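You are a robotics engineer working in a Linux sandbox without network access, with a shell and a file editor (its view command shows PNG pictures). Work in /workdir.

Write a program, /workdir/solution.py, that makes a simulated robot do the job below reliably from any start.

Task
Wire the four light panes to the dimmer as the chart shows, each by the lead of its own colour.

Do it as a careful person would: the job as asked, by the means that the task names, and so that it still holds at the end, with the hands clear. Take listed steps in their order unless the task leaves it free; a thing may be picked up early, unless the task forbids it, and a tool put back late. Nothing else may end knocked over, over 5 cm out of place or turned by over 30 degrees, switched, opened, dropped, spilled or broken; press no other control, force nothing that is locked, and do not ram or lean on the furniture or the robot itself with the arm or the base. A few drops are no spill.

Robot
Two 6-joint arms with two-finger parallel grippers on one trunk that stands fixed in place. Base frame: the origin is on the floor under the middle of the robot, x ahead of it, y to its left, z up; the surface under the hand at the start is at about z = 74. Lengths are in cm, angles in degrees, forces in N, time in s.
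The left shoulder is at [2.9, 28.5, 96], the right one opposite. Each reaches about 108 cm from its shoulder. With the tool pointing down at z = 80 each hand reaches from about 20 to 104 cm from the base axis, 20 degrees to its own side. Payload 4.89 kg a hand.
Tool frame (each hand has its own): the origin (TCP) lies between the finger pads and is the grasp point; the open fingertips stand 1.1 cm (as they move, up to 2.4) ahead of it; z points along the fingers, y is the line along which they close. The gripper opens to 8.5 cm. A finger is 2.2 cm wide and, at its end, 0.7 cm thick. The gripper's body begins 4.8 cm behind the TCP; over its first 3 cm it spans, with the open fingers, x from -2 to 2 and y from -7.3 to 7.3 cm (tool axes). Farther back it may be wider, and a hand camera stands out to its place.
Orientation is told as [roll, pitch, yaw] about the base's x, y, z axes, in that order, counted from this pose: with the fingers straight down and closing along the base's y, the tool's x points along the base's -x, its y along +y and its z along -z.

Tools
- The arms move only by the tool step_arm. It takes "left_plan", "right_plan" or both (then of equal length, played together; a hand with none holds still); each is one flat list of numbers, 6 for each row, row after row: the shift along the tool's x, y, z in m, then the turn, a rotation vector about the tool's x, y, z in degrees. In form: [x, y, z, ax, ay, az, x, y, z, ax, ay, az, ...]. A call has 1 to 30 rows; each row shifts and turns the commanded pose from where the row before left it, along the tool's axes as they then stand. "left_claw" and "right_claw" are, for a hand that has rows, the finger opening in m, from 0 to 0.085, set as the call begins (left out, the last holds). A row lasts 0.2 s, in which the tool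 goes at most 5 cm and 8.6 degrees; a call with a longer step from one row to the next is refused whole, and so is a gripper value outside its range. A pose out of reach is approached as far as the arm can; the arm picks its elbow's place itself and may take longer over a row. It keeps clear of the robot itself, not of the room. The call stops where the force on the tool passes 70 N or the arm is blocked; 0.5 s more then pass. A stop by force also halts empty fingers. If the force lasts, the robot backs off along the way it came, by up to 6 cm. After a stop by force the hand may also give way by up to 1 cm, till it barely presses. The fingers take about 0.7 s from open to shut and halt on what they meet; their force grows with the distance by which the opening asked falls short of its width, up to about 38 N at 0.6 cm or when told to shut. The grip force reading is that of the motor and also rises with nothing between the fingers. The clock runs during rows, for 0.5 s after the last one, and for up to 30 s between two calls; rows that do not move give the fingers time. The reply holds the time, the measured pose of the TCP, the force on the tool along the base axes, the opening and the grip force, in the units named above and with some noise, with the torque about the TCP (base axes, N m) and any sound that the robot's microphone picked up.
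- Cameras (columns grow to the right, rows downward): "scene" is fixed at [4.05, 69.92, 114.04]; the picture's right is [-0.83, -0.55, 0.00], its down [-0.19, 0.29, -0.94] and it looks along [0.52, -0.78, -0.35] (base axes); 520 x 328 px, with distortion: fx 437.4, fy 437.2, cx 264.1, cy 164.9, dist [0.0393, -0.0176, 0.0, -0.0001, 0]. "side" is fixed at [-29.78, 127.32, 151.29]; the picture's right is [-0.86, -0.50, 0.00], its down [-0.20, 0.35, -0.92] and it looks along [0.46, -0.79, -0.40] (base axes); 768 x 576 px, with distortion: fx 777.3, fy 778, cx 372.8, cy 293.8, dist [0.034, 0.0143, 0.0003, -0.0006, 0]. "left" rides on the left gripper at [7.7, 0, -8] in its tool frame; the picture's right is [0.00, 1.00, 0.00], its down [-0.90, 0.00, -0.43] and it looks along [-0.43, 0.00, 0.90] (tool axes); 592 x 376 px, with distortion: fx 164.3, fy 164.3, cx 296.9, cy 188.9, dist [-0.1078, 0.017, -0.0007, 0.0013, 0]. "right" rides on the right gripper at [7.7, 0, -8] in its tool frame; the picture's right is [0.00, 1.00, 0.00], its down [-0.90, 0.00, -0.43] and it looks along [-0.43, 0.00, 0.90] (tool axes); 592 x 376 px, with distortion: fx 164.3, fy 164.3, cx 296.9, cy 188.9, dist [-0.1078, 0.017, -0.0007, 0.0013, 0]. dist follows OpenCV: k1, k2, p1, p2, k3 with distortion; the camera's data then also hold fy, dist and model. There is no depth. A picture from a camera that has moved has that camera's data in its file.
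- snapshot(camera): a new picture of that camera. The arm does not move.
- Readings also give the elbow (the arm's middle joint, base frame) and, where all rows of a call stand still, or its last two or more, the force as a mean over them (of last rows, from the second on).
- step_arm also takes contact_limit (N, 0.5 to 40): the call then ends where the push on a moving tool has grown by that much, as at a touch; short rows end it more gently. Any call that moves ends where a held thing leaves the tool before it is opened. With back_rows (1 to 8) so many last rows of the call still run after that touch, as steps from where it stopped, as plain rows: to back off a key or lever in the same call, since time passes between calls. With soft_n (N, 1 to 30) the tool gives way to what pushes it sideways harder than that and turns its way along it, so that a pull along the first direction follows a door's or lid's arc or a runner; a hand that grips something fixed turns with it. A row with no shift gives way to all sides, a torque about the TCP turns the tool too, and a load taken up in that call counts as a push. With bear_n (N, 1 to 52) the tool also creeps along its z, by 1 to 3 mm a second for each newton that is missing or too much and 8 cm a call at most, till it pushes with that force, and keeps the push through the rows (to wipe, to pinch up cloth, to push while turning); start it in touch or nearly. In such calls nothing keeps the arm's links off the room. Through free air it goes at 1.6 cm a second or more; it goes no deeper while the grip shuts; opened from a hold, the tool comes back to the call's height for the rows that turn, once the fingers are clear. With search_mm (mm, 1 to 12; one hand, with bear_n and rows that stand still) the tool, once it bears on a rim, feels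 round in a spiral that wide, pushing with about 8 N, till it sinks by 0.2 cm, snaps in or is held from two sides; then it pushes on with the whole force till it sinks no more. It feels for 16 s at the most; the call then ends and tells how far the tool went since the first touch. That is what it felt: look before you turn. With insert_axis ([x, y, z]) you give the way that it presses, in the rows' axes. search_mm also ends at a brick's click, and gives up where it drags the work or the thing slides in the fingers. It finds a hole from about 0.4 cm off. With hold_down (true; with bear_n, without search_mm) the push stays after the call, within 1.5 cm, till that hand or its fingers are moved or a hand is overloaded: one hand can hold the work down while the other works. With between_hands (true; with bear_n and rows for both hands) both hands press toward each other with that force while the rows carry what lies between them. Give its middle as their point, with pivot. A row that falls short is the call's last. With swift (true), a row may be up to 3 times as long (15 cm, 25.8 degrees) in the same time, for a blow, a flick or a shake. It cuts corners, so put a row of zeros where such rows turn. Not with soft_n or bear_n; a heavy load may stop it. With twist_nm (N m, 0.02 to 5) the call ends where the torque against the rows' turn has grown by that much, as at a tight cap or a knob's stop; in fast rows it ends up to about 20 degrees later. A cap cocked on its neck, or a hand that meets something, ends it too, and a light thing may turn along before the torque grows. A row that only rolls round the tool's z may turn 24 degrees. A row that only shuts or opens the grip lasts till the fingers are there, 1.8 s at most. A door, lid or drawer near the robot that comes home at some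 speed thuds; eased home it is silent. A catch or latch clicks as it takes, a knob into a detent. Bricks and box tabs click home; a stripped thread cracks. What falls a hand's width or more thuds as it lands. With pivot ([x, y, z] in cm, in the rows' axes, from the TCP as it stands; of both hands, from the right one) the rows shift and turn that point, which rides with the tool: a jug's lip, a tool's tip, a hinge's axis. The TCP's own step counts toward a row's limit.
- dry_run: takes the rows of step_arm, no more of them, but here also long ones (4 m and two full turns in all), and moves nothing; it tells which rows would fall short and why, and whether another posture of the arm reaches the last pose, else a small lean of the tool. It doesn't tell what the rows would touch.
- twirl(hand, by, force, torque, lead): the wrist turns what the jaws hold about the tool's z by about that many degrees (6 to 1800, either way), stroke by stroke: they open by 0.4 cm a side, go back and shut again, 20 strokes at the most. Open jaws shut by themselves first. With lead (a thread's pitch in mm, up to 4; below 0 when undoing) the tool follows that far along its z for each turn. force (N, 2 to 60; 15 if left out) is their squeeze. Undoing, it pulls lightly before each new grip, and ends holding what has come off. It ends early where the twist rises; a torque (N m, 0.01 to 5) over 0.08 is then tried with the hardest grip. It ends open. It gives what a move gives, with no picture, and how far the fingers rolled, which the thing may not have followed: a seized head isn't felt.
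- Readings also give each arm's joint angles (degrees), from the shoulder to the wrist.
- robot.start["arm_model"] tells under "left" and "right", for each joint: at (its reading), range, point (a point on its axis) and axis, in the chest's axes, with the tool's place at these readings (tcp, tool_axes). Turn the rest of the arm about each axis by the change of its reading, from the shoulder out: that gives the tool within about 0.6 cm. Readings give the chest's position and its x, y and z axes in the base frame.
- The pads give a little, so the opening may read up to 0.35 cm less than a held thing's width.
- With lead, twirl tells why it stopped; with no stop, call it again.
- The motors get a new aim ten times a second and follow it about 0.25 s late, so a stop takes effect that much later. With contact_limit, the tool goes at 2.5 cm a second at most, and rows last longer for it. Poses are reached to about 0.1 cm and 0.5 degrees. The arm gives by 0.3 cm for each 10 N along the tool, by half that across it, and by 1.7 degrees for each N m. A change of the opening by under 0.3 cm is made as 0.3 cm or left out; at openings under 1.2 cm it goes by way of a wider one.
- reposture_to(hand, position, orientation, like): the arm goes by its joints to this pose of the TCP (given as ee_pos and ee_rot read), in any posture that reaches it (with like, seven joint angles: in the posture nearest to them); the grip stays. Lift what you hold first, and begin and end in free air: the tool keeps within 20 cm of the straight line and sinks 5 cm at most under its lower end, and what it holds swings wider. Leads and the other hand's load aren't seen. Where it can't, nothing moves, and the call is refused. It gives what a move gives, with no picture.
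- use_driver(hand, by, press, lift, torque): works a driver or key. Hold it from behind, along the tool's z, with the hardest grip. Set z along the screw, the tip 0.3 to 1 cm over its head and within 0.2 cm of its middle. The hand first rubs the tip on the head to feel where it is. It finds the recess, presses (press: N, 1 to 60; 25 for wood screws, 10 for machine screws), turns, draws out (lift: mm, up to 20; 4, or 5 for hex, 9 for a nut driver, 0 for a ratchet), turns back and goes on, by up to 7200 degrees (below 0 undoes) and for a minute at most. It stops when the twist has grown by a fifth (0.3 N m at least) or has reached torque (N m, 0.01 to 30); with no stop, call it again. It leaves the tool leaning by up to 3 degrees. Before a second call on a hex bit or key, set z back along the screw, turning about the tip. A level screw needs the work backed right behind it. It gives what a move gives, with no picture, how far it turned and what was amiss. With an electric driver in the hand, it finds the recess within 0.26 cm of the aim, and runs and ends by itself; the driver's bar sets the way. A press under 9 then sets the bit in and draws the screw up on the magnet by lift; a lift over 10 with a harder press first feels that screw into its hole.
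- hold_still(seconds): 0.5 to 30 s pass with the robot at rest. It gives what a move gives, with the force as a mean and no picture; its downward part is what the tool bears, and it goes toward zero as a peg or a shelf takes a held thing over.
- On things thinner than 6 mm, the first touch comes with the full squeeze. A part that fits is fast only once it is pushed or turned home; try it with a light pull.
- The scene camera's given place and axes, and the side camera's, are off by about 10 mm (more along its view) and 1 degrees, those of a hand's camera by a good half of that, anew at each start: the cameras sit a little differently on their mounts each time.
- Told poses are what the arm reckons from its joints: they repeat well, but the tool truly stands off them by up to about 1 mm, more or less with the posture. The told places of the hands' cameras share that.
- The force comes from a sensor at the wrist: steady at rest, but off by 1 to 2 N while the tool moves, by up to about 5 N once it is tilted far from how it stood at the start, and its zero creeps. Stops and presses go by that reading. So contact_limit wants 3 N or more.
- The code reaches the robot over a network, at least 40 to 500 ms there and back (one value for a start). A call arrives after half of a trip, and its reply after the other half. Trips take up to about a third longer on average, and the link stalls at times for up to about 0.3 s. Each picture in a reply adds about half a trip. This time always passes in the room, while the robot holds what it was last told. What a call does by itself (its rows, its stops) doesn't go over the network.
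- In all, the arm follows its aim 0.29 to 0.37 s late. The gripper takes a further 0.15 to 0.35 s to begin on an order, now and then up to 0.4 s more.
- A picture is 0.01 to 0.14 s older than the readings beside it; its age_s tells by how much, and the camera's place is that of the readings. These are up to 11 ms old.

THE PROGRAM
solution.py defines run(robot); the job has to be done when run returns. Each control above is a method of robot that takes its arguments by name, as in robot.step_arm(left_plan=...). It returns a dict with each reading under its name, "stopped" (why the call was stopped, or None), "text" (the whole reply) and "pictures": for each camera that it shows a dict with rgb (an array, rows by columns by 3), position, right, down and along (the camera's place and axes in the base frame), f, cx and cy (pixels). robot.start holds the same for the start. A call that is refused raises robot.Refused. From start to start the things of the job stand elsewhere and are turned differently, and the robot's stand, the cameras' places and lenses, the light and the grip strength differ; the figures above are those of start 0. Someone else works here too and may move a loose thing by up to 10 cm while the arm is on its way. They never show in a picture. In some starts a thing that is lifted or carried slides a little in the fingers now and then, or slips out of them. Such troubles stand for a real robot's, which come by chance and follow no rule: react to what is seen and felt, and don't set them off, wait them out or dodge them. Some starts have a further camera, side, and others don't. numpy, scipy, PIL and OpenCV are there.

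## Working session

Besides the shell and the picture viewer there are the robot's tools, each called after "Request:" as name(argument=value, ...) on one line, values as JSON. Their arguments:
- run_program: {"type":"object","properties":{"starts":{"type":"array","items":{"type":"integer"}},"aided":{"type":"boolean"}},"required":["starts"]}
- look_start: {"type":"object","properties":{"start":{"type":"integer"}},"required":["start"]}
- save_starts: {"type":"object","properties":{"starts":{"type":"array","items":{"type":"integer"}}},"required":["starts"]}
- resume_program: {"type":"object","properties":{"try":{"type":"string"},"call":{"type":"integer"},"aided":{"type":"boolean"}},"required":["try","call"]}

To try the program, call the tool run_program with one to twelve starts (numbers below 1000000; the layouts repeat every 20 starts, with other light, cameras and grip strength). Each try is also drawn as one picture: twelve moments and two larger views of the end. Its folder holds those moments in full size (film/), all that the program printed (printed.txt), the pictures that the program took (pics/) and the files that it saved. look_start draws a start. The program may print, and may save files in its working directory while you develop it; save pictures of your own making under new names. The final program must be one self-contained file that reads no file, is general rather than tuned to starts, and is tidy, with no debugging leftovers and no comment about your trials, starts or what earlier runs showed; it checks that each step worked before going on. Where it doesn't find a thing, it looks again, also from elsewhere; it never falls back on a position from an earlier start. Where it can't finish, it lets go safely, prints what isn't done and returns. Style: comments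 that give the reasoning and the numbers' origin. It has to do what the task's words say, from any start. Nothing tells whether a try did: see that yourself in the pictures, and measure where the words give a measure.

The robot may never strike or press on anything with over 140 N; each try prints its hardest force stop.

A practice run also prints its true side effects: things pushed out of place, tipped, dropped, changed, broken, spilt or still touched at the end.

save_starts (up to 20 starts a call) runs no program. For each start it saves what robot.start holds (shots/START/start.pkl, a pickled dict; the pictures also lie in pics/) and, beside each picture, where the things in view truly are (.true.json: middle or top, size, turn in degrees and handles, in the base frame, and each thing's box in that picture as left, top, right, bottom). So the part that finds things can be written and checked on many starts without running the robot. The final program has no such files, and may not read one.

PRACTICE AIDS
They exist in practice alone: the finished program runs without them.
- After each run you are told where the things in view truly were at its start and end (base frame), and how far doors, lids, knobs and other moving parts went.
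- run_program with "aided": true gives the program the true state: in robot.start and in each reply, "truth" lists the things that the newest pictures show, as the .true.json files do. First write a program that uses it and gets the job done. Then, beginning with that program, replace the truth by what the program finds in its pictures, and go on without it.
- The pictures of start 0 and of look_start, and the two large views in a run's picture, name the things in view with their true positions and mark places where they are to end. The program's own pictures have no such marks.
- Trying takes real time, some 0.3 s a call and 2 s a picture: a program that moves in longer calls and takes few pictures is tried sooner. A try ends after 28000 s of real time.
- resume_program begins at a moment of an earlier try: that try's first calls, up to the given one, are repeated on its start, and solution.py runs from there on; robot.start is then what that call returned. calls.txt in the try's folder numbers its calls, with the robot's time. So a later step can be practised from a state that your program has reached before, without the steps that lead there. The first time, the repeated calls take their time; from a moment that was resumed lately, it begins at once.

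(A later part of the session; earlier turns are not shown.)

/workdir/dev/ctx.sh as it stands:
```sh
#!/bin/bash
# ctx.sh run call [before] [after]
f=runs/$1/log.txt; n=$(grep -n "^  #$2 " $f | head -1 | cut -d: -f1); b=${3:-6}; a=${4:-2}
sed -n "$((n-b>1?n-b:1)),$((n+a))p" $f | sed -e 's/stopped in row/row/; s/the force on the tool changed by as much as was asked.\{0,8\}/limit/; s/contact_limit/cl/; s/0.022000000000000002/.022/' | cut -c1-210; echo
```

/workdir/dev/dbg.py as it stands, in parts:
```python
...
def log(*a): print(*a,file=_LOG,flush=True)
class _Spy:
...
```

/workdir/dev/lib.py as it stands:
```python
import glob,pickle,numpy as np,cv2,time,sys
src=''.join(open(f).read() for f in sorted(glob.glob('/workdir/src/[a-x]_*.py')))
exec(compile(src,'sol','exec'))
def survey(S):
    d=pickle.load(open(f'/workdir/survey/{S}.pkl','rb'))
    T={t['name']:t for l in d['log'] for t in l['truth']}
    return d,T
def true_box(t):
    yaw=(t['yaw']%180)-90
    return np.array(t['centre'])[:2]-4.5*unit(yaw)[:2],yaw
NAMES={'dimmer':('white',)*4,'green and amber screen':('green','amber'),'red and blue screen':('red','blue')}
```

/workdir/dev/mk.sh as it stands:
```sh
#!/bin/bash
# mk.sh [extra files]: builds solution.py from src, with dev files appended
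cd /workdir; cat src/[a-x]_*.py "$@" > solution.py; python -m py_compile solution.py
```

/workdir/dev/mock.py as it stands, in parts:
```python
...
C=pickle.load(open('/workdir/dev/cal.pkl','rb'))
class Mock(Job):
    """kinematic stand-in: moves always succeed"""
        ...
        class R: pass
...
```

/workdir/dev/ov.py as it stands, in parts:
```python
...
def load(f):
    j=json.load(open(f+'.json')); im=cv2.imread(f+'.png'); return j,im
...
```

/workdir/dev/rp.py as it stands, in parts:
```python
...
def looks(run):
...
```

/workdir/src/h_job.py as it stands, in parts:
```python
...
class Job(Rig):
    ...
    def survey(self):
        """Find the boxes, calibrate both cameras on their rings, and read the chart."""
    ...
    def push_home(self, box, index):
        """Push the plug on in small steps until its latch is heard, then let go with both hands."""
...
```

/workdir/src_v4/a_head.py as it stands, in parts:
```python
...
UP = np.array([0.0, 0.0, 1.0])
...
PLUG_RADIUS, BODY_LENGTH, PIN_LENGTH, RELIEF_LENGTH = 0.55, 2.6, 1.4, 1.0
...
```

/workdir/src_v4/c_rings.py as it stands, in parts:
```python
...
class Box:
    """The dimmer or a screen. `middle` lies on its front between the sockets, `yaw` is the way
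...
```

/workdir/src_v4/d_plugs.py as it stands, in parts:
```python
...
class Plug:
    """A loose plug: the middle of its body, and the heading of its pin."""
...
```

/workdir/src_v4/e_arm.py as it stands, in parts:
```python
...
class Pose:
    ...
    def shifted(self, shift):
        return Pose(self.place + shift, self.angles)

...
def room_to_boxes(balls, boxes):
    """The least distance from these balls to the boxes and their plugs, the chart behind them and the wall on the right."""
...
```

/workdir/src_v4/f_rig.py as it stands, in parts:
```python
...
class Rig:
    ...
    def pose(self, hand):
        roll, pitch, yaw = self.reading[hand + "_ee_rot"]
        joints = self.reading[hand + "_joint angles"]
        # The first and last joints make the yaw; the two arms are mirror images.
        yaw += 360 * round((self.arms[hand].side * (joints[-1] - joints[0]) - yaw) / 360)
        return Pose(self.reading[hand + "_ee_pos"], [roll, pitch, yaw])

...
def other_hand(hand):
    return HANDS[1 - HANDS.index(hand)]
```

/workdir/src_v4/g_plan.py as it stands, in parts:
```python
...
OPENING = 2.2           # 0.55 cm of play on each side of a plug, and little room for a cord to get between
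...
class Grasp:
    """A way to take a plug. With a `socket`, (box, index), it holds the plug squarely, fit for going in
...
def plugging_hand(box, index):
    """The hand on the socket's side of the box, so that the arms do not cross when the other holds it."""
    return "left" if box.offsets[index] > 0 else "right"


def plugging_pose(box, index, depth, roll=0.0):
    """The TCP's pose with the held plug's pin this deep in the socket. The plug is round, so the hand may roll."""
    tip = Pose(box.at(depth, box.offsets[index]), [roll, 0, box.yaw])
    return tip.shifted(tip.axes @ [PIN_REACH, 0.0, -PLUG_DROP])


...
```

```bash
cd /workdir/dev && cat > t20.py <<'EOF'
from mock import *
# room of the plugging hand to the boxes, by roll, for every layout and socket
rolls=(0,-12,10,-20,-28,-36,20)
for S in range(20):
    d,T=survey(S); M,bs=C[S]; J=Mock(d['start']); boxes=[Box(*b) for b in bs]
    for b in boxes:
        for i in range(len(b.kinds)):
            for bb in boxes: bb.plugged={k:'red' for k in range(len(bb.kinds)) if not(bb is b and k==i)}
            hand=plugging_hand(b,i); arm=J.arms[hand]; R=[]
            for roll in rolls:
                balls=[arm.balls(plugging_pose(b,i,depth,arm.side*roll).shifted(rise*UP),OPENING) for depth,rise in ((PIN_LENGTH,0),(PIN_LENGTH,2.5),(PIN_LENGTH,4.8),(-2,2.5))]
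                R.append(min(-9 if x is None else room_to_boxes(x,boxes) for x in balls))
            if R[0]<0.4: print(S,b.kinds[0],i,np.round(R,2))
EOF
python t20.py
```

```text
0 white 2 [ 0.4   0.4   0.4   0.08 -0.41 -0.5   0.08]
0 green 1 [ 0.4   0.4   0.4   0.11 -0.39 -0.5   0.11]
1 white 0 [ 0.4   0.3   0.4  -0.01 -0.09 -0.39  0.07]
1 white 1 [ 0.4   0.4   0.4   0.07 -0.42 -0.5   0.07]
1 white 2 [ 0.4   0.4   0.4   0.07 -0.42 -1.46  0.07]
1 white 3 [ 0.4  -0.99  0.4  -2.01 -2.03 -2.02  0.07]
1 green 0 [ 0.4   0.4   0.4   0.11 -0.38 -0.5   0.11]
1 red 0 [ 0.4   0.4   0.4   0.03 -0.44 -0.5   0.03]
1 red 1 [ 0.4   0.4   0.4   0.03 -0.44 -0.5   0.03]
2 white 2 [ 0.4   0.4   0.4   0.06 -0.42 -0.5   0.06]
2 white 3 [0.4  0.4  0.4  0.4  0.4  0.4  0.06]
2 green 0 [ 0.4   0.4   0.4   0.08 -0.41 -0.5   0.08]
2 green 1 [ 0.4   0.4   0.4   0.08 -0.41 -0.5   0.08]
3 green 0 [ 0.4   0.4   0.4   0.08 -0.41 -0.5   0.08]
3 green 1 [ 0.4   0.4   0.4   0.08 -0.41 -0.5   0.08]
3 red 0 [ 0.4   0.4   0.4   0.08 -0.41 -0.5   0.08]
3 red 1 [ 0.4   0.4   0.4   0.08 -0.41 -0.5   0.08]
4 white 0 [ 0.4  -0.08  0.4  -0.63 -0.75 -0.9   0.09]
4 green 0 [ 0.4  0.4  0.4  0.1 -0.4 -0.5  0.1]
4 green 1 [ 0.4  0.4  0.4  0.1 -0.4 -0.5  0.1]
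4 red 1 [ 0.4   0.4   0.4   0.08 -0.41 -0.5   0.08]
5 white 0 [ 0.4   0.4   0.4   0.4  -0.26 -0.85  0.02]
5 white 2 [ 0.4   0.4   0.4   0.02 -0.45 -1.27  0.02]
5 green 0 [ 0.4   0.4   0.4   0.17 -0.34 -0.5   0.17]
5 green 1 [ 0.4   0.4   0.4   0.17 -0.34 -0.5   0.17]
5 red 0 [ 0.4   0.4   0.4   0.03 -0.44 -0.5   0.03]
6 white 0 [ 0.4   0.03  0.4  -1.75 -2.08 -1.97  0.08]
6 white 1 [ 0.4   0.4   0.4   0.08 -0.41 -0.5   0.08]
6 white 2 [ 0.4   0.4   0.4   0.08 -0.41 -0.5   0.08]
6 white 3 [0.4  0.4  0.4  0.4  0.4  0.4  0.08]
6 red 0 [ 0.4   0.4   0.4   0.05 -0.43 -0.5   0.05]
7 white 0 [ 0.4   0.4   0.4  -0.79 -1.29 -1.73  0.05]
7 white 1 [ 0.4   0.4   0.4   0.05 -0.43 -0.5   0.05]
7 green 0 [ 0.4   0.4   0.4   0.25 -0.27 -0.5   0.25]
7 green 1 [ 0.4   0.4   0.4   0.25 -0.27 -1.78  0.25]
8 white 0 [ 0.4   0.4   0.4  -0.94 -2.3  -2.3   0.03]
8 white 2 [ 0.4   0.4   0.4   0.03 -0.44 -0.5   0.03]
8 green 0 [ 0.4   0.4   0.4   0.13 -0.37 -0.5   0.13]
8 green 1 [ 0.4   0.4   0.4   0.13 -0.37 -0.5   0.13]
9 white 0 [ 0.4   0.4   0.4  -0.23 -0.21 -0.63  0.03]
9 white 2 [ 0.4   0.4   0.4   0.03 -1.18 -1.63  0.03]
9 white 3 [ 0.4  -1.24  0.4  -1.92 -2.15 -2.3   0.03]
9 green 0 [ 0.4   0.4   0.4   0.05 -0.43 -0.5   0.05]
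9 red 0 [ 0.4   0.4   0.4   0.   -0.46 -0.5   0.  ]
10 green 0 [ 0.4   0.4   0.4   0.05 -0.43 -0.5   0.05]
10 green 1 [ 0.4   0.4   0.4   0.05 -0.43 -0.5   0.05]
10 red 0 [ 0.4   0.4   0.4   0.15 -0.36 -0.5   0.15]
10 red 1 [ 0.4   0.4   0.4   0.15 -0.36 -0.5   0.15]
11 white 1 [ 0.4   0.4   0.4   0.08 -0.41 -0.5   0.08]
11 white 2 [ 0.4   0.4   0.4   0.08 -0.41 -0.5   0.08]
11 white 3 [ 0.4   0.4   0.4   0.4   0.4  -0.31  0.08]
11 green 1 [ 0.4   0.4   0.4   0.07 -0.41 -0.5   0.07]
11 red 0 [ 0.4   0.4   0.4   0.07 -0.41 -0.53  0.07]
12 white 0 [0.4  0.4  0.4  0.4  0.4  0.4  0.02]
12 white 1 [ 0.4   0.4   0.4   0.02 -0.45 -0.5   0.02]
12 white 2 [ 0.4   0.4   0.4   0.02 -0.45 -0.5   0.02]
12 white 3 [0.4  0.4  0.4  0.4  0.4  0.4  0.02]
12 green 0 [ 0.4   0.4   0.4   0.02 -0.45 -0.5   0.02]
12 green 1 [ 0.4   0.4   0.4   0.02 -0.45 -0.5   0.02]
12 red 0 [ 0.4   0.4   0.4   0.05 -0.43 -0.5   0.05]
12 red 1 [ 0.4   0.4   0.4   0.05 -0.43 -0.5   0.05]
13 white 0 [ 0.4   0.4   0.4   0.08 -0.22 -0.49  0.08]
13 white 1 [ 0.4   0.4   0.4   0.08 -0.41 -0.5   0.08]
13 green 0 [ 0.4   0.4   0.4   0.09 -0.4  -0.5   0.09]
13 green 1 [ 0.4   0.4   0.4   0.09 -0.4  -0.5   0.09]
13 red 0 [ 0.4   0.4   0.4   0.06 -0.42 -0.5  -9.  ]
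13 red 1 [ 0.4   0.4   0.4   0.06 -0.42 -0.5   0.06]
14 white 3 [-0.32 -1.86  0.2  -2.87 -2.85 -2.82  0.04]
14 green 0 [ 0.4   0.4   0.4   0.07 -0.41 -0.5   0.07]
14 green 1 [ 0.4   0.4   0.4   0.07 -0.41 -2.04  0.07]
14 red 0 [ 0.4   0.4   0.4   0.14 -0.37 -0.5   0.14]
14 red 1 [ 0.4   0.4   0.4   0.14 -0.37 -0.5   0.14]
15 white 0 [ 0.4   0.4   0.4  -0.21 -0.89 -1.2   0.07]
15 white 1 [ 0.4   0.4   0.4   0.07 -0.42 -0.5   0.07]
15 white 3 [ 0.4   0.05  0.4  -0.56 -0.58 -0.9   0.07]
15 green 0 [ 0.4   0.4   0.4   0.05 -0.43 -0.5   0.05]
15 red 0 [ 0.4   0.4   0.4   0.06 -0.42 -0.5   0.06]
15 red 1 [ 0.4   0.4   0.4   0.06 -0.42 -0.5   0.06]
16 white 0 [0.4  0.4  0.4  0.4  0.4  0.4  0.07]
16 white 1 [ 0.4   0.4   0.4   0.07 -0.42 -0.5   0.07]
16 green 0 [ 0.4   0.4   0.4   0.08 -0.41 -0.5   0.08]
16 green 1 [ 0.4   0.4   0.4   0.08 -0.41 -2.21  0.08]
16 red 0 [ 0.4   0.4   0.4   0.04 -0.44 -0.5   0.04]
16 red 1 [ 0.4   0.4   0.4   0.04 -0.44 -0.5   0.04]
17 white 0 [ 0.4   0.4   0.4   0.4  -0.7  -1.21  0.02]
17 white 1 [ 0.4   0.4   0.4   0.02 -0.45 -0.5   0.02]
17 white 3 [0.4  0.4  0.4  0.4  0.4  0.4  0.02]
17 green 0 [ 0.4   0.4   0.4   0.02 -0.45 -0.5   0.02]
17 green 1 [ 0.4   0.4   0.4   0.02 -0.45 -0.5   0.02]
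17 red 0 [ 0.4   0.4   0.4   0.03 -0.44 -0.5   0.03]
17 red 1 [ 0.4   0.4   0.4   0.03 -0.44 -0.5   0.03]
18 white 0 [ 0.16 -1.04  0.4  -2.38 -2.36 -2.26  0.04]
18 white 1 [ 0.4   0.4   0.4   0.04 -1.48 -2.36  0.04]
18 white 2 [ 0.4   0.4   0.4   0.04 -0.44 -0.5   0.04]
18 white 3 [0.4  0.4  0.4  0.4  0.4  0.4  0.04]
18 green 1 [ 0.4   0.4   0.4   0.05 -0.43 -0.5   0.05]
19 white 0 [0.4  0.4  0.4  0.4  0.4  0.4  0.05]
19 white 2 [ 0.4   0.4   0.4   0.05 -0.43 -0.5   0.05]
19 red 0 [ 0.4   0.4   0.4   0.04 -0.44 -0.5   0.04]
19 red 1 [ 0.4   0.4   0.4   0.04 -0.44 -0.5   0.04]
```

```bash
cd /workdir/dev && cat > t21.py <<'EOF'
from mock import *
d,T=survey(14); J=Mock(d['start'])
boxes=[Box(('white',)*4,[60.2,-.13,78.24],3.3),Box(('red','blue'),[55.14,-23.17,78.27],3.4),Box(('green','amber'),[60.73,23.79,78.27],2.5)]
b=boxes[0]; arm=J.arms['right']
for roll in (0,10,14,17,20):
  for depth,rise in ((PIN_LENGTH,0),(PIN_LENGTH,2.5),(PIN_LENGTH,4.8),(-2,2.5)):
    p=plugging_pose(b,3,depth,arm.side*roll).shifted(rise*UP); B=arm.balls(p,OPENING)
    r=[room_to_boxes(B[k:k+1],boxes[1:2]) for k in range(len(B))]; k=int(np.argmin(r))
    print(roll,depth,rise,round(r[k],2),((B[k,:3]-p.place)@p.axes).round(1),B[k].round(1), round(room_to_boxes(B,boxes[:1]),2))
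EOF
python t21.py; cd ..; for r in runs/02[457]_start*; do python - $r <<'EOF'
import sys,pickle,re,numpy as np
r=sys.argv[1]; L=open(r+'/log.txt').read()
Ls=pickle.load(open(r+'/looks.pkl','rb'))
for m in re.finditer(r'> lift_screen \(\w+ Box\((\w+) .*\n  #(\d+)',L):
    n={'red':'red and blue screen','green':'green and amber screen'}[m.group(1)]; c=int(m.group(2))
    a=[dict(l[2]).get(n) for l in Ls if l[0][3][1]<c][-1]; b=[dict(l[2]).get(n) for l in Ls if l[0][3][1]>c][0]
    if a and b: print(r[5:],m.group(1),np.round(np.array(b)-a,2),end='; ')
EOF
done
```

```text
0 1.4 0 -0.7 [-0.5 -5.  -5.2] [ 59.9 -12.1  85.4   0.9] 0.4
0 1.4 2.5 -0.7 [-0.5 -5.  -5.2] [ 59.9 -12.1  87.8   0.9] 0.41
0 1.4 4.8 -0.7 [-0.5 -5.  -5.2] [ 59.9 -12.1  90.1   0.9] 2.1
0 -2 2.5 1.5 [-4.3 -1.2 -9.3] [60.  -8.3 92.   2.3] 3.8
10 1.4 0 -0.1 [-0.6 -5.7 -6.2] [ 59.8 -11.3  87.2   0.9] 0.4
10 1.4 2.5 -0.1 [-0.6 -5.7 -6.2] [ 59.8 -11.3  89.7   0.9] 0.4
10 1.4 4.8 -0.1 [-0.6 -5.7 -6.2] [ 59.8 -11.3  92.    0.9] 1.86
10 -2 2.5 2.79 [-0.6 -5.7 -6.2] [ 56.4 -11.5  89.7   0.9] 3.8
14 1.4 0 0.53 [-0.6 -5.7 -6.2] [ 59.8 -10.7  87.5   0.9] 0.4
14 1.4 2.5 0.53 [-0.6 -5.7 -6.2] [ 59.8 -10.7  90.    0.9] 0.4
14 1.4 4.8 0.53 [-0.6 -5.7 -6.2] [ 59.8 -10.7  92.3   0.9] 1.77
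14 -2 2.5 2.97 [-0.6 -5.7 -6.2] [ 56.4 -10.9  90.    0.9] 3.8
17 1.4 0 1.01 [-0.6 -5.7 -6.2] [ 59.8 -10.2  87.7   0.9] 0.22
17 1.4 2.5 1.01 [-0.6 -5.7 -6.2] [ 59.8 -10.2  90.2   0.9] 0.4
17 1.4 4.8 1.01 [-0.6 -5.7 -6.2] [ 59.8 -10.2  92.5   0.9] 1.7
17 -2 2.5 3.17 [-0.6 -5.7 -6.2] [ 56.4 -10.4  90.2   0.9] 3.8
20 1.4 0 1.51 [-0.5 -5.7 -6.2] [59.7 -9.7 87.8  0.9] 0.03
20 1.4 2.5 1.51 [-0.5 -5.7 -6.2] [59.7 -9.7 90.3  0.9] 0.4
20 1.4 4.8 1.51 [-0.5 -5.7 -6.2] [59.7 -9.7 92.6  0.9] 1.63
20 -2 2.5 3.21 [-0.7 -1.5  2. ] [56.4 -8.7 81.2  0.4] 3.8
024_start10 red [-0.4  0.  -0.1]; 024_start12 red [-0.2  0.   0. ]; 024_start14 red [-0.3 -0.3 -0.1]; 024_start19 green [-0.2  0.   0. ]; 024_start19 green [-0.2 -0.3 -0.1]; 024_start5 green [-0.3  0.  -0.1]; 024_start7 green [ 0.1  0.  -0.1]; 024_start8 green [-0.4 -0.1 -0.1]; 025_start28 green [-0.2 -0.1 -0.1]; 025_start34 red [-0.1  0.1  0.1]; 025_start34 red [ 0.2  0.2 -0.1]; 025_start34 red [0.2 0.1 0. ]; 025_start39 green [-0.3  0.   0. ]; 025_start39 green [-0.3  0.1 -0.1]; 027_start25 green [-0.2  0.  -0.1]; 027_start27 green [-0.1  0.  -0.1]; 027_start28 green [-0.3 -0.1 -0.1]; 027_start30 red [-0.1  0.2 -0.1]; 027_start32 red [ 0.  -0.1  0. ]; 027_start34 red [-0.3 -0.1  0. ]; 027_start34 red [-0.2  0.2 -0.1]; 027_start39 green [-0.3  0.2  0. ]; 027_start39 green [-0.3 -0.1 -0.1]; 
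```

```bash
cd /workdir && dev/ctx.sh 027_start25 474 46 1 | cut -c1-170; dev/ctx.sh 027_start25 586 44 1 | cut -c1-170
```

```text
  #433 snap right
< follow_box True Box(white [56.43,0.03,78.26] 0.1 [0, 1])
> hold_box (Box(white [56.43,0.03,78.26] 0.1 [0, 1]) 3)
  #434 t875/1022 L 16r [61.01,3.72,85.87] [-11.9,0.2,0.6] F[0.0,0.4,0.2] g0.0 {'left_claw': 0.0} 
  #435 t876/1023 L 1r [60.94,3.70,83.75] [-11.9,0.2,0.0] F[-0.2,-0.2,0.5] g0.0 {'cl': 6} 
  #436 t878/1024 L 8r [60.99,3.65,83.02] [-12.0,0.0,0.1] F[-0.3,0.6,1.4] g0.0 {'cl': 4} STOP row 7 (left hand): limit
  #437 t880/1026 L 5r [60.98,3.66,82.97] [-12.4,-0.4,0.0] F[-10.3,4.5,44.4] g0.0 {'bear_n': 45.0, 'hold_down': True, 'insert_axis': [0.0, 0.208, 0.978]} 
  #438 t882/1027 L 6r [60.94,3.68,82.98] [-12.9,-1.3,0.1] F[10.1,-1.4,44.8] g0.0 {'bear_n': 45.0, 'hold_down': True, 'insert_axis': [0.0, 0.208, 0.978]} 
< hold_box -0.00 
  #439 t885/1033 R 5r [51.27,-9.36,86.70] [0.1,-29.9,0.0] F[0.8,-0.3,-0.9] g1.09 {'cl': 4.5}  lF[10,-1,45]
  #440 snap right
> find_hole (Box(white [56.49,0.06,78.26] -0.0 [0, 1]) 3 -0.00)
  #441 t886/1035 R 1r [51.66,-8.74,86.23] [0.1,-22.6,0.0] F[1.5,0.3,-1.1] g1.09 {'cl': 4.5}  lF[10,-2,45]
  #442 t888/1036 R 1r [52.05,-8.08,85.86] [0.0,-14.8,0.0] F[0.7,-0.1,0.5] g1.09 {'cl': 4.5}  lF[10,-2,45]
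  #443 t889/1038 R 1r [52.35,-7.48,85.41] [-0.1,-7.3,0.0] F[0.4,-0.4,-0.1] g1.09 {'cl': 4.5}  lF[10,-2,45]
  #444 t890/1040 R 1r [52.69,-6.85,85.05] [0.2,-0.2,0.0] F[0.3,0.6,0.5] g1.09 {'cl': 4.5}  lF[10,-1,45]
  #445 t893/1045 R 3r [52.93,-6.82,80.14] [0.0,0.2,0.0] F[0.0,0.6,0.2] g1.09 {'cl': 4.5}  lF[10,-2,45]
  #446 t894/1046 R 1r [52.98,-6.87,80.18] [0.0,0.2,0.0] F[0.6,-0.2,-0.3] g1.09 {'cl': 12}  lF[9,-1,45]
  #447 t897/1050 R 14r [53.81,-6.80,80.14] [0.2,-0.2,0.0] F[-2.0,0.0,-0.8] g1.09 {'cl': 11} STOP row 13 (right hand): limit lF[9,-1,45]
  #448 t898/1052 R 2r [53.11,-6.84,80.25] [-0.3,-0.4,0.0] F[0.9,0.3,-0.6] g1.09   lF[10,-1,45]
  #449 t899/1053 R 1r [52.99,-6.89,80.42] [0.0,0.2,0.0] F[0.9,0.0,-0.9] g1.09 {'cl': 12}  lF[10,-1,44]
  #450 t902/1057 R 13r [54.14,-6.84,80.47] [0.0,0.4,0.1] F[0.4,0.6,0.8] g1.09 {'cl': 11} STOP row 13 (right hand): limit lF[9,-1,45]
> push_home (Box(white [56.49,0.06,78.26] -0.0 [0, 1]) 3)
  #451 t904/1059 R 3r [54.11,-6.84,80.45] [0.2,-0.2,0.0] F[-4.6,0.3,2.4] g1.09   lF[9,-1,45]
  #452 t905/1060 R 3r [54.14,-6.82,80.46] [-0.3,0.1,0.1] F[-10.8,0.0,4.4] g1.09   lF[10,-1,44]
  #453 t906/1061 R 3r [54.15,-6.82,80.46] [-0.4,0.3,0.1] F[-12.4,-0.8,2.9] g1.09   lF[10,-1,44]
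  #454 t907/1063 R 3r [54.19,-6.83,80.46] [0.4,0.4,-0.4] F[-17.2,1.1,3.8] g1.09   lF[10,-1,44]
  #455 t908/1064 R 3r [54.15,-6.86,80.39] [0.3,-1.4,0.4] F[-12.9,1.5,0.9] g1.09   lF[10,-1,45]
  #456 t910/1066 R 4r [54.24,-6.81,80.43] [-0.3,-0.2,-0.1] F[-19.6,-1.1,5.0] g1.09   lF[10,-1,44]
  #457 t911/1067 R 3r [54.31,-6.85,80.47] [0.2,1.2,0.1] F[-15.4,0.2,1.8] g1.09   lF[10,-1,44]
  #458 t912/1068 R 2r [54.26,-6.77,80.44] [-0.2,0.4,-1.4] F[-16.2,1.2,1.3] g1.09   lF[10,-1,44]
  #459 t914/1070 R 3r [54.26,-6.90,80.44] [0.0,0.3,1.3] F[-17.3,0.4,1.1] g1.09   lF[10,-1,44]
  #460 t915/1072 R 3r [54.19,-6.83,80.30] [0.0,-2.8,-0.2] F[-15.8,0.0,1.8] g1.09   lF[10,-1,45]
  #461 t916/1074 R 5r [54.37,-6.85,80.54] [-0.1,2.4,0.1] F[-15.4,1.1,0.3] g1.09   lF[9,-1,45]
  #462 t918/1075 R 3r [54.29,-6.74,80.43] [-0.1,0.1,-2.3] F[-17.9,-1.7,0.9] g1.09   lF[9,-1,44]
  #463 t919/1077 R 4r [54.28,-6.92,80.43] [0.1,-0.1,2.2] F[-15.7,0.0,1.4] g1.09   lF[9,-1,45]
  #464 t920/1079 R 3r [54.21,-6.85,80.34] [0.0,-2.0,0.3] F[-18.0,1.2,0.6] g1.09   lF[10,-1,44]
  #465 t922/1081 R 4r [54.37,-6.85,80.51] [0.1,2.1,-0.1] F[-20.4,-1.8,1.5] g1.09   lF[10,-1,44]
  #466 t923/1082 R 3r [54.31,-6.76,80.45] [-0.1,0.2,-2.1] F[-17.8,-1.4,0.3] g1.09   lF[10,-1,44]
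  #467 t924/1084 R 3r [54.31,-6.90,80.44] [0.0,0.0,1.9] F[-17.9,-1.2,-0.7] g1.09   lF[9,-1,44]
  #468 t926/1085 R 3r [54.26,-6.81,80.34] [-0.2,-1.8,0.0] F[-22.7,-0.8,1.6] g1.09   lF[10,-1,44]
  #469 t927/1087 R 3r [54.50,-6.87,80.47] [0.2,1.5,0.2] F[-18.4,0.0,-0.1] g1.09   lF[10,-1,44]
  #470 t928/1089 R 3r [54.49,-6.84,80.45] [-0.1,0.5,-1.6] F[-23.5,-1.9,2.6] g1.09   lF[10,-1,44]
  #471 t929/1090 R 3r [54.50,-6.91,80.44] [0.0,0.1,1.5] F[-21.7,-0.7,0.4] g1.09   lF[10,-1,44]
  #472 t931/1092 R 5r [54.50,-6.91,80.44] [0.0,0.1,1.5] F[-21.4,-0.6,0.0] g1.09   lF[10,-1,44]
  #473 t933/1094 R 6r [54.00,-6.95,80.55] [0.4,-1.4,0.1] F[-0.5,-0.6,-0.8] g1.09   lF[9,-1,44]
  #474 t935/1097 R 8r [51.74,-6.94,80.59] [0.4,-1.5,0.1] F[0.8,-0.1,-0.1] g1.09   lF[9,-1,45]
! TROUBLE in push_home : the plug did not latch

> hold_box (Box(white [56.51,0.01,78.27] 0.7 [0, 1]) 3)
  #546 t1082/1242 L 16r [60.91,3.84,85.84] [-11.8,0.0,0.8] F[-0.3,0.1,0.4] g0.0 {'left_claw': 0.0} 
  #547 t1084/1243 L 1r [61.03,3.65,83.78] [-11.9,-0.1,0.8] F[-0.1,-0.2,0.2] g0.0 {'cl': 6} 
  #548 t1086/1244 L 8r [61.02,3.64,83.06] [-11.8,-0.1,0.8] F[0.1,0.1,0.6] g0.0 {'cl': 4} STOP row 6 (left hand): limit
  #549 t1087/1246 L 5r [61.02,3.65,83.01] [-12.2,-0.3,0.8] F[-10.7,4.5,44.0] g0.0 {'bear_n': 45.0, 'hold_down': True, 'insert_axis': [0.0, 0.208, 0.978]} 
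  #550 t1089/1249 L 7r [60.97,3.68,83.02] [-12.9,-1.2,0.8] F[13.6,-2.9,43.4] g0.0 {'bear_n': 45.0, 'hold_down': True, 'insert_axis': [0.0, 0.208, 0.978]} 
< hold_box -0.00 
  #551 t1093/1254 R 5r [51.52,-9.46,86.64] [0.1,-29.9,0.7] F[1.0,0.6,-1.5] g1.09 {'cl': 4.5}  lF[13,-3,44]
  #552 snap right
> find_hole (Box(white [56.56,0.06,78.26] 0.6 [0, 1]) 3 -0.00)
  #553 t1095/1258 R 1r [51.83,-8.83,86.20] [-0.1,-22.6,0.8] F[0.8,-0.1,-1.0] g1.09 {'cl': 4.5}  lF[13,-3,44]
  #554 t1096/1259 R 1r [52.25,-8.13,85.72] [0.0,-15.0,0.6] F[0.7,-0.4,-0.4] g1.09 {'cl': 4.5}  lF[13,-3,44]
  #555 t1097/1261 R 1r [52.47,-7.59,85.45] [0.1,-7.3,0.6] F[0.4,0.2,-0.5] g1.09 {'cl': 4.5}  lF[12,-2,45]
  #556 t1098/1262 R 1r [52.98,-6.77,85.08] [0.0,0.0,0.7] F[1.2,-0.2,0.3] g1.09 {'cl': 4.5}  lF[11,-1,47]
  #557 t1100/1267 R 3r [52.89,-6.92,80.12] [0.0,0.0,0.6] F[0.5,0.5,0.2] g1.09 {'cl': 4.5}  lF[12,-0,46]
  #558 t1101/1268 R 1r [53.18,-6.91,80.18] [0.0,0.0,0.6] F[-0.4,-0.2,0.2] g1.09 {'cl': 12}  lF[12,-0,46]
  #559 t1104/1272 R 13r [53.91,-6.89,80.13] [0.0,0.1,0.6] F[-1.7,0.2,0.4] g1.09 {'cl': 11} STOP row 11 (right hand): limit lF[12,-0,46]
  #560 t1105/1273 R 2r [53.22,-6.91,80.18] [0.0,0.0,0.6] F[0.5,0.7,0.0] g1.09   lF[12,-0,46]
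  #561 t1106/1275 R 1r [53.17,-6.91,80.44] [0.0,0.0,0.6] F[0.0,0.4,-0.3] g1.09 {'cl': 12}  lF[12,-0,46]
  #562 t1109/1280 R 13r [54.23,-6.89,80.43] [0.0,0.0,0.6] F[0.9,0.3,-2.5] g1.09 {'cl': 11} STOP row 13 (right hand): limit lF[11,-0,46]
> push_home (Box(white [56.56,0.06,78.26] 0.6 [0, 1]) 3)
  #563 t1110/1281 R 3r [54.23,-6.88,80.43] [0.1,0.0,0.5] F[-4.8,-0.2,-0.2] g1.09   lF[10,-1,46]
  #564 t1112/1282 R 3r [54.24,-6.87,80.44] [-0.1,0.2,0.5] F[-10.1,-2.7,1.7] g1.09   lF[10,-1,46]
  #565 t1113/1284 R 3r [54.27,-6.88,80.44] [0.0,0.4,0.5] F[-12.7,-1.6,2.2] g1.09   lF[10,-1,46]
  #566 t1114/1285 R 3r [54.30,-6.87,80.42] [-0.1,0.2,0.6] F[-16.8,-0.2,2.3] g1.09   lF[10,-2,46]
  #567 t1115/1286 R 2r [54.27,-6.88,80.36] [0.0,-1.5,0.7] F[-15.3,-2.5,2.4] g1.09   lF[10,-2,46]
  #568 t1117/1288 R 4r [54.37,-6.91,80.47] [0.2,1.5,0.8] F[-16.6,0.5,1.5] g1.09   lF[10,-2,46]
  #569 t1118/1290 R 3r [54.35,-6.80,80.42] [-0.2,-0.2,-1.1] F[-16.9,-1.5,2.3] g1.09   lF[10,-1,46]
  #570 t1119/1292 R 3r [54.35,-6.96,80.40] [0.1,0.0,2.2] F[-14.5,1.2,-1.3] g1.09   lF[10,-2,46]
  #571 t1120/1293 R 3r [54.37,-6.87,80.43] [0.0,0.4,0.9] F[-20.4,-1.5,3.6] g1.09   lF[10,-2,46]
  #572 t1122/1295 R 4r [54.30,-6.90,80.27] [0.3,-2.8,0.5] F[-17.0,-0.1,1.3] g1.09   lF[10,-1,46]
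  #573 t1123/1297 R 4r [54.47,-6.86,80.51] [-0.4,2.4,0.6] F[-16.6,0.4,-1.0] g1.09   lF[10,-1,46]
  #574 t1125/1298 R 3r [54.38,-6.79,80.40] [0.2,0.0,-1.8] F[-16.1,-2.2,0.0] g1.09   lF[10,-1,46]
  #575 t1126/1300 R 4r [54.39,-6.96,80.43] [0.0,0.2,2.7] F[-17.0,0.5,0.0] g1.09   lF[10,-1,46]
  #576 t1127/1302 R 3r [54.33,-6.86,80.33] [-0.4,-1.9,0.8] F[-17.4,-1.8,1.8] g1.09   lF[10,-1,46]
  #577 t1129/1304 R 4r [54.49,-6.89,80.49] [0.2,1.9,0.6] F[-19.4,-0.1,2.2] g1.09   lF[10,-1,46]
  #578 t1130/1305 R 3r [54.41,-6.83,80.40] [0.0,0.1,-1.1] F[-20.1,-1.4,1.1] g1.09   lF[10,-1,46]
  #579 t1131/1307 R 3r [54.41,-6.95,80.39] [0.0,-0.1,2.4] F[-17.3,0.0,0.4] g1.09   lF[10,-1,46]
  #580 t1132/1308 R 3r [54.36,-6.89,80.33] [-0.2,-1.7,0.8] F[-21.9,-0.6,0.4] g1.09   lF[10,-1,46]
  #581 t1134/1310 R 4r [54.48,-6.89,80.47] [0.3,1.5,0.4] F[-22.2,1.2,1.1] g1.09   lF[10,-1,46]
  #582 t1135/1311 R 3r [54.46,-6.83,80.43] [-0.1,0.3,-1.0] F[-22.3,-1.2,1.7] g1.09   lF[10,-1,46]
  #583 t1136/1313 R 3r [54.43,-6.94,80.42] [0.3,0.0,2.0] F[-21.2,-0.1,1.5] g1.09   lF[10,-1,46]
  #584 t1138/1314 R 5r [54.43,-6.94,80.42] [0.3,0.0,2.0] F[-21.0,0.1,1.6] g1.09   lF[10,-1,46]
  #585 t1140/1317 R 7r [54.01,-6.96,80.50] [0.1,-1.1,0.7] F[0.6,0.8,-1.9] g1.09   lF[9,-1,47]
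  #586 t1142/1320 R 8r [51.81,-7.01,80.58] [0.1,-1.2,0.7] F[0.4,0.2,0.1] g1.09   lF[8,-1,46]
! TROUBLE in push_home : the plug did not latch
```

```bash
cd /workdir && cat > dev/probe.py <<'EOF'
import re,glob,sys,collections,numpy as np
R=collections.defaultdict(list)
for p in sys.argv[1:]:
  for f in sorted(glob.glob(f'/workdir/runs/{p}*/log.txt')):
    L=open(f).read()
    for m in re.finditer(r"> find_hole .*\n((?:  #.*\n)+)> push_home .*\n((?:  #.*\n)+)",L):
        n=len(re.findall(r"'cl': 11",m.group(1))); ls=m.group(2).splitlines(); k=next((i+1 for i,l in enumerate(ls) if 'snap' in l),None)
        R[n].append((k or 99,f.split('/')[3].replace('_start',':'),ls[0].split()[0]))
for n in sorted(R):
    print('probe',n,'count',len(R[n]),'steps',sorted(collections.Counter(k for k,*_ in R[n]).items())); print('    ',[x for x in R[n] if x[0]>9])
EOF
python dev/probe.py 024 025 027; cat dev/w4.py
```

```text
probe 1 count 272 steps [(3, 14), (4, 71), (5, 97), (6, 58), (7, 12), (9, 2), (10, 7), (11, 1), (12, 1), (13, 1), (14, 2), (15, 2), (20, 1), (99, 3)]
     [(10, '024:17', '#133'), (11, '024:17', '#423'), (10, '024:18', '#400'), (14, '024:19', '#427'), (10, '024:7', '#306'), (15, '024:8', '#941'), (99, '025:22', '#132'), (99, '025:24', '#377'), (10, '025:24', '#453'), (20, '025:28', '#562'), (10, '025:29', '#219'), (14, '025:33', '#350'), (10, '025:34', '#377'), (10, '025:35', '#588'), (13, '027:25', '#112'), (99, '027:26', '#496'), (15, '027:26', '#660'), (12, '027:37', '#132')]
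probe 2 count 7 steps [(3, 1), (4, 1), (7, 1), (99, 4)]
     [(99, '025:22', '#455'), (99, '025:35', '#337'), (99, '027:25', '#451'), (99, '027:25', '#563')]
probe 3 count 4 steps [(9, 1), (11, 1), (13, 1), (15, 1)]
     [(13, '025:24', '#76'), (15, '025:24', '#670'), (11, '025:39', '#147')]
probe 5 count 1 steps [(6, 1)]
     []
probe 6 count 1 steps [(5, 1)]
     []
probe 7 count 1 steps [(5, 1)]
     []

def run(robot):
    import re
    st=robot.start; spy=_Spy(robot); J=Job(spy)
    case=min(CASES,key=lambda c:abs(c[0]-st['t'])); _,bs,bi,index,roll=case
    J.boxes=[Box(k,m,y) for k,m,y in bs]; box=J.boxes[bi]; hand=plugging_hand(box,index)
    J.held=Grasp(Plug('red',np.zeros(3),0,1),hand,J.pose(hand))
    try:
        roll=J.hold_box(box,index); next(J.face_socket(box,index,19.5)); J.find_hole(box,index,roll); J.push_home(box,index)
    except Trouble as e: print(e)
    print(re.sub(r' t\d+/\d+| g1\S+|, .insert_axis.*\]','',open('log.txt').read()))
W,R,G=('white',)*4,('red','blue'),('green','amber')
CASES=[(255,[(W,[52.96,0.71,78.27],-1.6),(R,[56.38,-24.05,78.26],.1),(G,[51.41,25.53,78.27],-9.6)],0,1,0),
(915,[(W,[53.44,1.0,78.27],-3.7),(R,[56.38,-24.05,78.26],.1),(G,[51.41,25.53,78.27],-9.6)],0,1,0)]
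```

```bash
cd /workdir && cat > dev/w5.py <<'EOF'

ROCKING=[(np.array(a),p) for a,p in [((-2.5,0),16.5),((2.5,0),16.5),((-5,0),16.5),((-5,0),16.5),((-8,0),16.5),((-8,0),16.5),((0,0),16.5),((5,0),16.5),((5,0),16.5),((0,0),16.5),((-5,0),19),((5,0),19)]]
def run(robot):
    import re
    st=robot.start; spy=_Spy(robot); J=Job(spy)
    case=min(CASES,key=lambda c:abs(c[0]-st['t'])); _,(k,m,y),index=case
    J.boxes=[Box(k,m,y)]; box=J.boxes[0]; hand=plugging_hand(box,index); J.holder=other_hand(hand)
    J.held=Grasp(Plug('red',np.zeros(3),0,1),hand,J.pose(hand))
    mv=J.move
    def move(*a,**k):
        r=mv(*a,**k)
        if J.held: log('     depth %.2f'%J.depth(box))
        return r
    J.move=move
    try: J.push_home(box,index)
    except Trouble as e: print(e)
    print(re.sub(r' t\d+/\d+| g1\S+|, .insert_axis.*\]|\n(?=     depth)','',open('log.txt').read()))
W,R,G=('white',)*4,('red','blue'),('green','amber')
CASES=[(902,(W,[56.49,0.06,78.26],0.0),3),(1109,(W,[56.56,0.06,78.26],0.6),3)]
EOF
dev/mk.sh dev/dbg.py dev/w5.py; grep -n "^ *\(449\|450\|451\|562\) " runs/027_start25/calls.txt | cut -c1-150; dev/ctx.sh 025_start22 455 3 0; dev/ctx.sh 025_start35 337 3 0;  dev/ctx.sh 025_start24 76 3 0; dev/ctx.sh 025_start24 377 3 24;  dev/ctx.sh 027_start26 496 3 26
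```

```text
449:449 899.0 s step_arm
450:450 902.3 s step_arm
451:451 903.5 s step_arm
562:562 1109.2 s step_arm
  #453 t942/1240 L 1r [50.07,3.52,80.45] [-0.1,0.1,-3.7] F[0.3,-0.2,0.7] g1.08 {'cl': 12}  rF[-12,-2,46]
  #454 t945/1245 L 14r [51.27,3.47,80.55] [-0.2,0.0,-3.8] F[-0.4,-1.8,2.0] g1.08 {'cl': 11} STOP row 13 (left hand): limit rF[-12,-2,45]
> push_home (Box(white [53.44,1.00,78.26] -3.7 [0, 2]) 1)
  #455 t946/1246 L 3r [51.28,3.46,80.56] [-0.1,0.2,-3.8] F[-4.3,-0.5,2.8] g1.08   rF[-11,-2,45]

  #335 t707/929 L 1r [50.70,7.62,80.47] [-12.1,-0.3,-0.4] F[-0.4,-0.1,-0.2] g1.08 {'cl': 12}  rF[-10,-6,46]
  #336 t711/935 L 13r [51.86,7.62,80.32] [-11.6,0.0,0.1] F[-3.8,1.5,0.6] g1.08 {'cl': 11} STOP row 13 (left hand): limit rF[-10,-6,45]
> push_home (Box(white [54.15,0.27,78.26] -0.3 [1]) 0)
  #337 t712/937 L 3r [51.87,7.64,80.33] [-11.5,0.3,-0.3] F[-8.0,2.9,0.8] g1.08   rF[-10,-6,45]

  #74 t152/230 L 2r [49.28,27.94,79.94] [-0.2,-0.2,6.1] F[-0.7,-0.5,1.0] g1.09 {'cl': 12}  rF[-6,-6,46]
  #75 t155/236 L 13r [50.57,28.08,79.91] [0.2,0.1,5.9] F[-4.5,1.3,0.1] g1.09 {'cl': 11}  rF[-6,-6,46]
> push_home (Box(green [53.19,23.21,78.26] 6.0 []) 0)
  #76 t156/237 L 3r [50.64,28.11,79.90] [0.4,0.0,5.9] F[-5.7,-1.0,0.3] g1.09   rF[-5,-6,46]

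  #375 t836/1173 R 1r [50.29,17.55,80.18] [-0.1,-0.1,6.3] F[-0.7,0.3,0.4] g1.09 {'cl': 12}  lF[-6,-7,45]
  #376 t839/1179 R 13r [51.59,17.66,80.12] [0.2,0.5,5.9] F[-4.8,0.0,0.6] g1.09 {'cl': 11}  lF[-6,-7,44]
> push_home (Box(green [53.18,22.96,78.27] 6.0 [0]) 1)
  #377 t840/1180 R 3r [51.64,17.69,80.12] [-0.1,0.1,5.9] F[-6.4,-0.9,0.6] g1.09   lF[-6,-7,44]
  #378 t842/1182 R 3r [51.88,17.65,80.10] [0.1,-0.2,6.5] F[-4.6,0.0,-0.3] g1.09   lF[-6,-7,45]
  #379 t843/1184 R 3r [51.92,17.66,80.11] [0.4,0.3,6.0] F[-7.2,-1.5,1.5] g1.09   lF[-6,-7,44]
  #380 t845/1188 R 3r [51.97,17.69,80.08] [0.1,0.1,6.1] F[-12.0,-3.1,2.1] g1.09   lF[-5,-7,44]
  #381 t846/1189 R 3r [52.02,17.71,80.10] [0.1,0.3,6.1] F[-14.9,-3.4,2.8] g1.09   lF[-5,-7,44]
  #382 t847/1191 R 2r [52.05,17.71,80.00] [0.4,-1.8,5.8] F[-13.5,0.0,0.9] g1.09   lF[-5,-7,44]
  #383 t849/1195 R 4r [52.13,17.71,80.09] [-0.1,-0.1,6.1] F[-15.6,-2.3,1.0] g1.09   lF[-5,-7,44]
  #384 t850/1197 R 3r [52.21,17.72,80.13] [0.4,1.5,6.1] F[-18.9,-4.7,0.8] g1.09   lF[-5,-7,44]
  #385 t852/1200 R 3r [52.19,17.75,80.08] [0.3,0.4,4.9] F[-13.1,-1.1,-0.2] g1.09   lF[-5,-7,44]
  #386 t853/1202 R 3r [52.43,17.69,80.07] [0.2,-0.2,5.8] F[-1.9,0.2,3.3] g1.09  STOP row 3 (left hand): the force on the tool passed its limit at 70 N (the readings are from a
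  #387 t855/1204 R 5r [52.42,17.70,80.07] [0.1,-0.3,5.7] F[0.1,-1.7,3.1] g1.09  
  #388 t858/1208 R 7r [51.11,17.58,80.09] [0.4,0.1,6.1] F[-0.5,0.5,0.2] g1.09  
  #389 t860/1212 R 8r [48.99,17.39,80.06] [0.4,0.1,6.1] F[0.3,0.9,0.5] g1.09  
! TROUBLE in push_home : the plug did not latch
! TROUBLE in plug_in : the plug did not latch
  #390 t862/1214 L 3r [54.21,28.86,87.57] [9.2,-33.5,-51.6] F[0.2,-4.2,-0.2] g0.0  
  #391 t865/1217 L 14r [36.14,37.98,117.99] [0.0,0.2,-0.1] F[-0.9,0.8,0.3] g0.0 {'left_claw': 0.0} 
> put_down ()
  #392 t878/1235 R 13r [39.03,23.41,77.67] [-0.3,0.3,6.1] F[-0.5,0.9,0.7] g1.09 {'cl': 4.5} 
  #393 t880/1237 R 6r [39.03,23.41,76.66] [0.0,-0.1,6.1] F[-0.3,0.4,1.0] g1.09 {'cl': 4} 
  #394 t882/1238 R 1r [39.03,23.41,76.66] [0.0,-0.1,6.1] F[-0.4,0.5,1.1] g2.24 {'right_claw': 0.022} 
  #395 t883/1240 R 3r [39.01,23.38,85.00] [0.0,-0.1,6.1] F[-0.3,0.9,1.0] g2.24  
  #396 t888/1243 R 20r [35.73,-38.07,117.74] [0.4,-0.1,0.1] F[-0.2,0.8,1.0] g0.0 {'right_claw': 0.0} 
> look_over ((47 14 24))
  #397 t891/1244 L 11r [40.10,14.55,91.05] [-0.2,-40.0,0.1] F[0.2,-3.9,1.5] g8.51 {'left_claw': 0.085} 

  #494 t1170/1204 R 1r [53.00,-27.92,80.17] [-0.1,-0.1,-7.6] F[0.2,-0.4,0.6] g1.08 {'cl': 12}  lF[9,-2,46]
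  #495 t1173/1208 R 12r [53.90,-28.04,80.28] [0.1,0.4,-7.7] F[-1.8,-1.2,2.5] g1.08 {'cl': 11} STOP row 12 (right hand): limit lF[9,-2,46]
> push_home (Box(red [57.01,-23.34,78.27] -7.6 [0]) 1)
  #496 t1174/1209 R 3r [53.88,-28.04,80.25] [0.1,0.0,-7.6] F[-6.8,1.9,3.8] g1.08   lF[9,-2,46]
  #497 t1176/1211 R 3r [53.89,-28.04,80.26] [0.1,0.2,-7.5] F[-11.0,3.1,4.6] g1.08   lF[9,-2,46]
  #498 t1178/1212 R 3r [53.91,-28.03,80.27] [-0.1,0.4,-7.7] F[-16.0,1.0,5.8] g1.08   lF[9,-3,46]
  #499 t1179/1214 R 2r [54.13,-28.08,80.21] [0.4,-2.1,-7.6] F[-6.0,0.7,3.2] g1.08   lF[9,-2,45]
  #500 t1181/1216 R 4r [54.25,-28.10,80.32] [0.1,0.3,-7.5] F[-11.6,1.8,3.2] g1.08   lF[9,-2,46]
  #501 t1182/1218 R 3r [54.29,-28.12,80.32] [0.1,0.5,-7.4] F[-14.8,2.7,3.3] g1.08   lF[9,-3,46]
  #502 t1184/1219 R 3r [54.36,-28.10,80.35] [0.2,1.1,-7.9] F[-15.0,3.2,3.9] g1.08   lF[9,-3,45]
  #503 t1185/1221 R 2r [54.36,-28.04,80.33] [-0.1,0.1,-9.2] F[-14.8,1.5,3.5] g1.08   lF[9,-3,45]
  #504 t1187/1222 R 3r [54.34,-28.18,80.32] [0.2,0.0,-6.0] F[-15.7,2.7,0.8] g1.08   lF[9,-3,46]
  #505 t1188/1224 R 3r [54.42,-28.08,80.19] [-0.1,-2.5,-7.5] F[-13.4,1.3,0.0] g1.08   lF[9,-3,46]
  #506 t1190/1227 R 4r [54.49,-28.14,80.25] [0.3,-0.3,-7.7] F[-19.4,1.4,1.3] g1.08   lF[9,-2,45]
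  #507 t1192/1228 R 3r [54.60,-28.13,80.30] [-0.1,2.2,-7.6] F[-14.6,3.2,-1.0] g1.08   lF[9,-2,46]
  #508 t1193/1230 R 3r [54.54,-28.10,80.25] [0.2,0.6,-9.4] F[-16.2,0.2,0.7] g1.08   lF[9,-2,46]
  #509 t1195/1232 R 3r [54.53,-28.19,80.22] [0.3,0.0,-6.0] F[-16.4,3.1,-1.4] g1.08   lF[9,-3,46]
  #510 t1196/1234 R 3r [54.52,-28.12,80.14] [-0.1,-1.8,-7.5] F[-17.0,3.9,0.4] g1.08   lF[9,-3,46]
  #511 t1198/1236 R 4r [54.73,-28.19,80.23] [0.2,1.9,-7.4] F[-17.8,1.1,-0.6] g1.08   lF[9,-3,46]
  #512 t1200/1238 R 3r [54.68,-28.10,80.17] [0.0,0.4,-9.5] F[-19.1,1.4,0.0] g1.08   lF[10,-3,45]
  #513 t1202/1240 R 3r [54.71,-28.25,80.13] [0.1,-0.3,-6.1] F[-18.2,2.5,-0.5] g1.08   lF[10,-3,45]
  #514 t1203/1241 R 3r [54.91,-28.20,80.06] [-0.1,-2.0,-7.4] F[-14.9,4.0,-1.1] g1.08   lF[10,-3,45]
  #515 t1205/1244 R 5r [55.17,-28.26,80.15] [0.3,1.4,-7.4] F[-17.0,1.6,-2.7] g1.08   lF[11,-3,45]
  #516 t1207/1246 R 3r [55.15,-28.21,80.14] [0.1,0.8,-9.3] F[-22.7,-0.5,0.5] g1.08   lF[11,-3,45]
  #517 t1208/1248 R 3r [55.27,-28.36,80.08] [-0.1,-0.3,-6.3] F[-15.0,1.2,-1.5] g1.08   lF[11,-4,45]
  #518 t1210/1250 R 5r [55.28,-28.36,80.08] [-0.1,-0.4,-6.2] F[-14.8,1.1,-1.3] g1.08   lF[11,-4,45]
  #519 t1212/1253 R 6r [54.88,-28.24,80.07] [0.4,-1.0,-7.6] F[7.6,1.3,-7.0] g1.08   lF[7,-3,46]
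  #520 t1216/1258 R 12r [51.35,-27.87,80.30] [0.3,-0.9,-7.7] F[0.8,-0.4,0.3] g1.08   lF[5,-4,44]
! TROUBLE in push_home : the plug did not latch
! TROUBLE in plug_in : the plug did not latch
```

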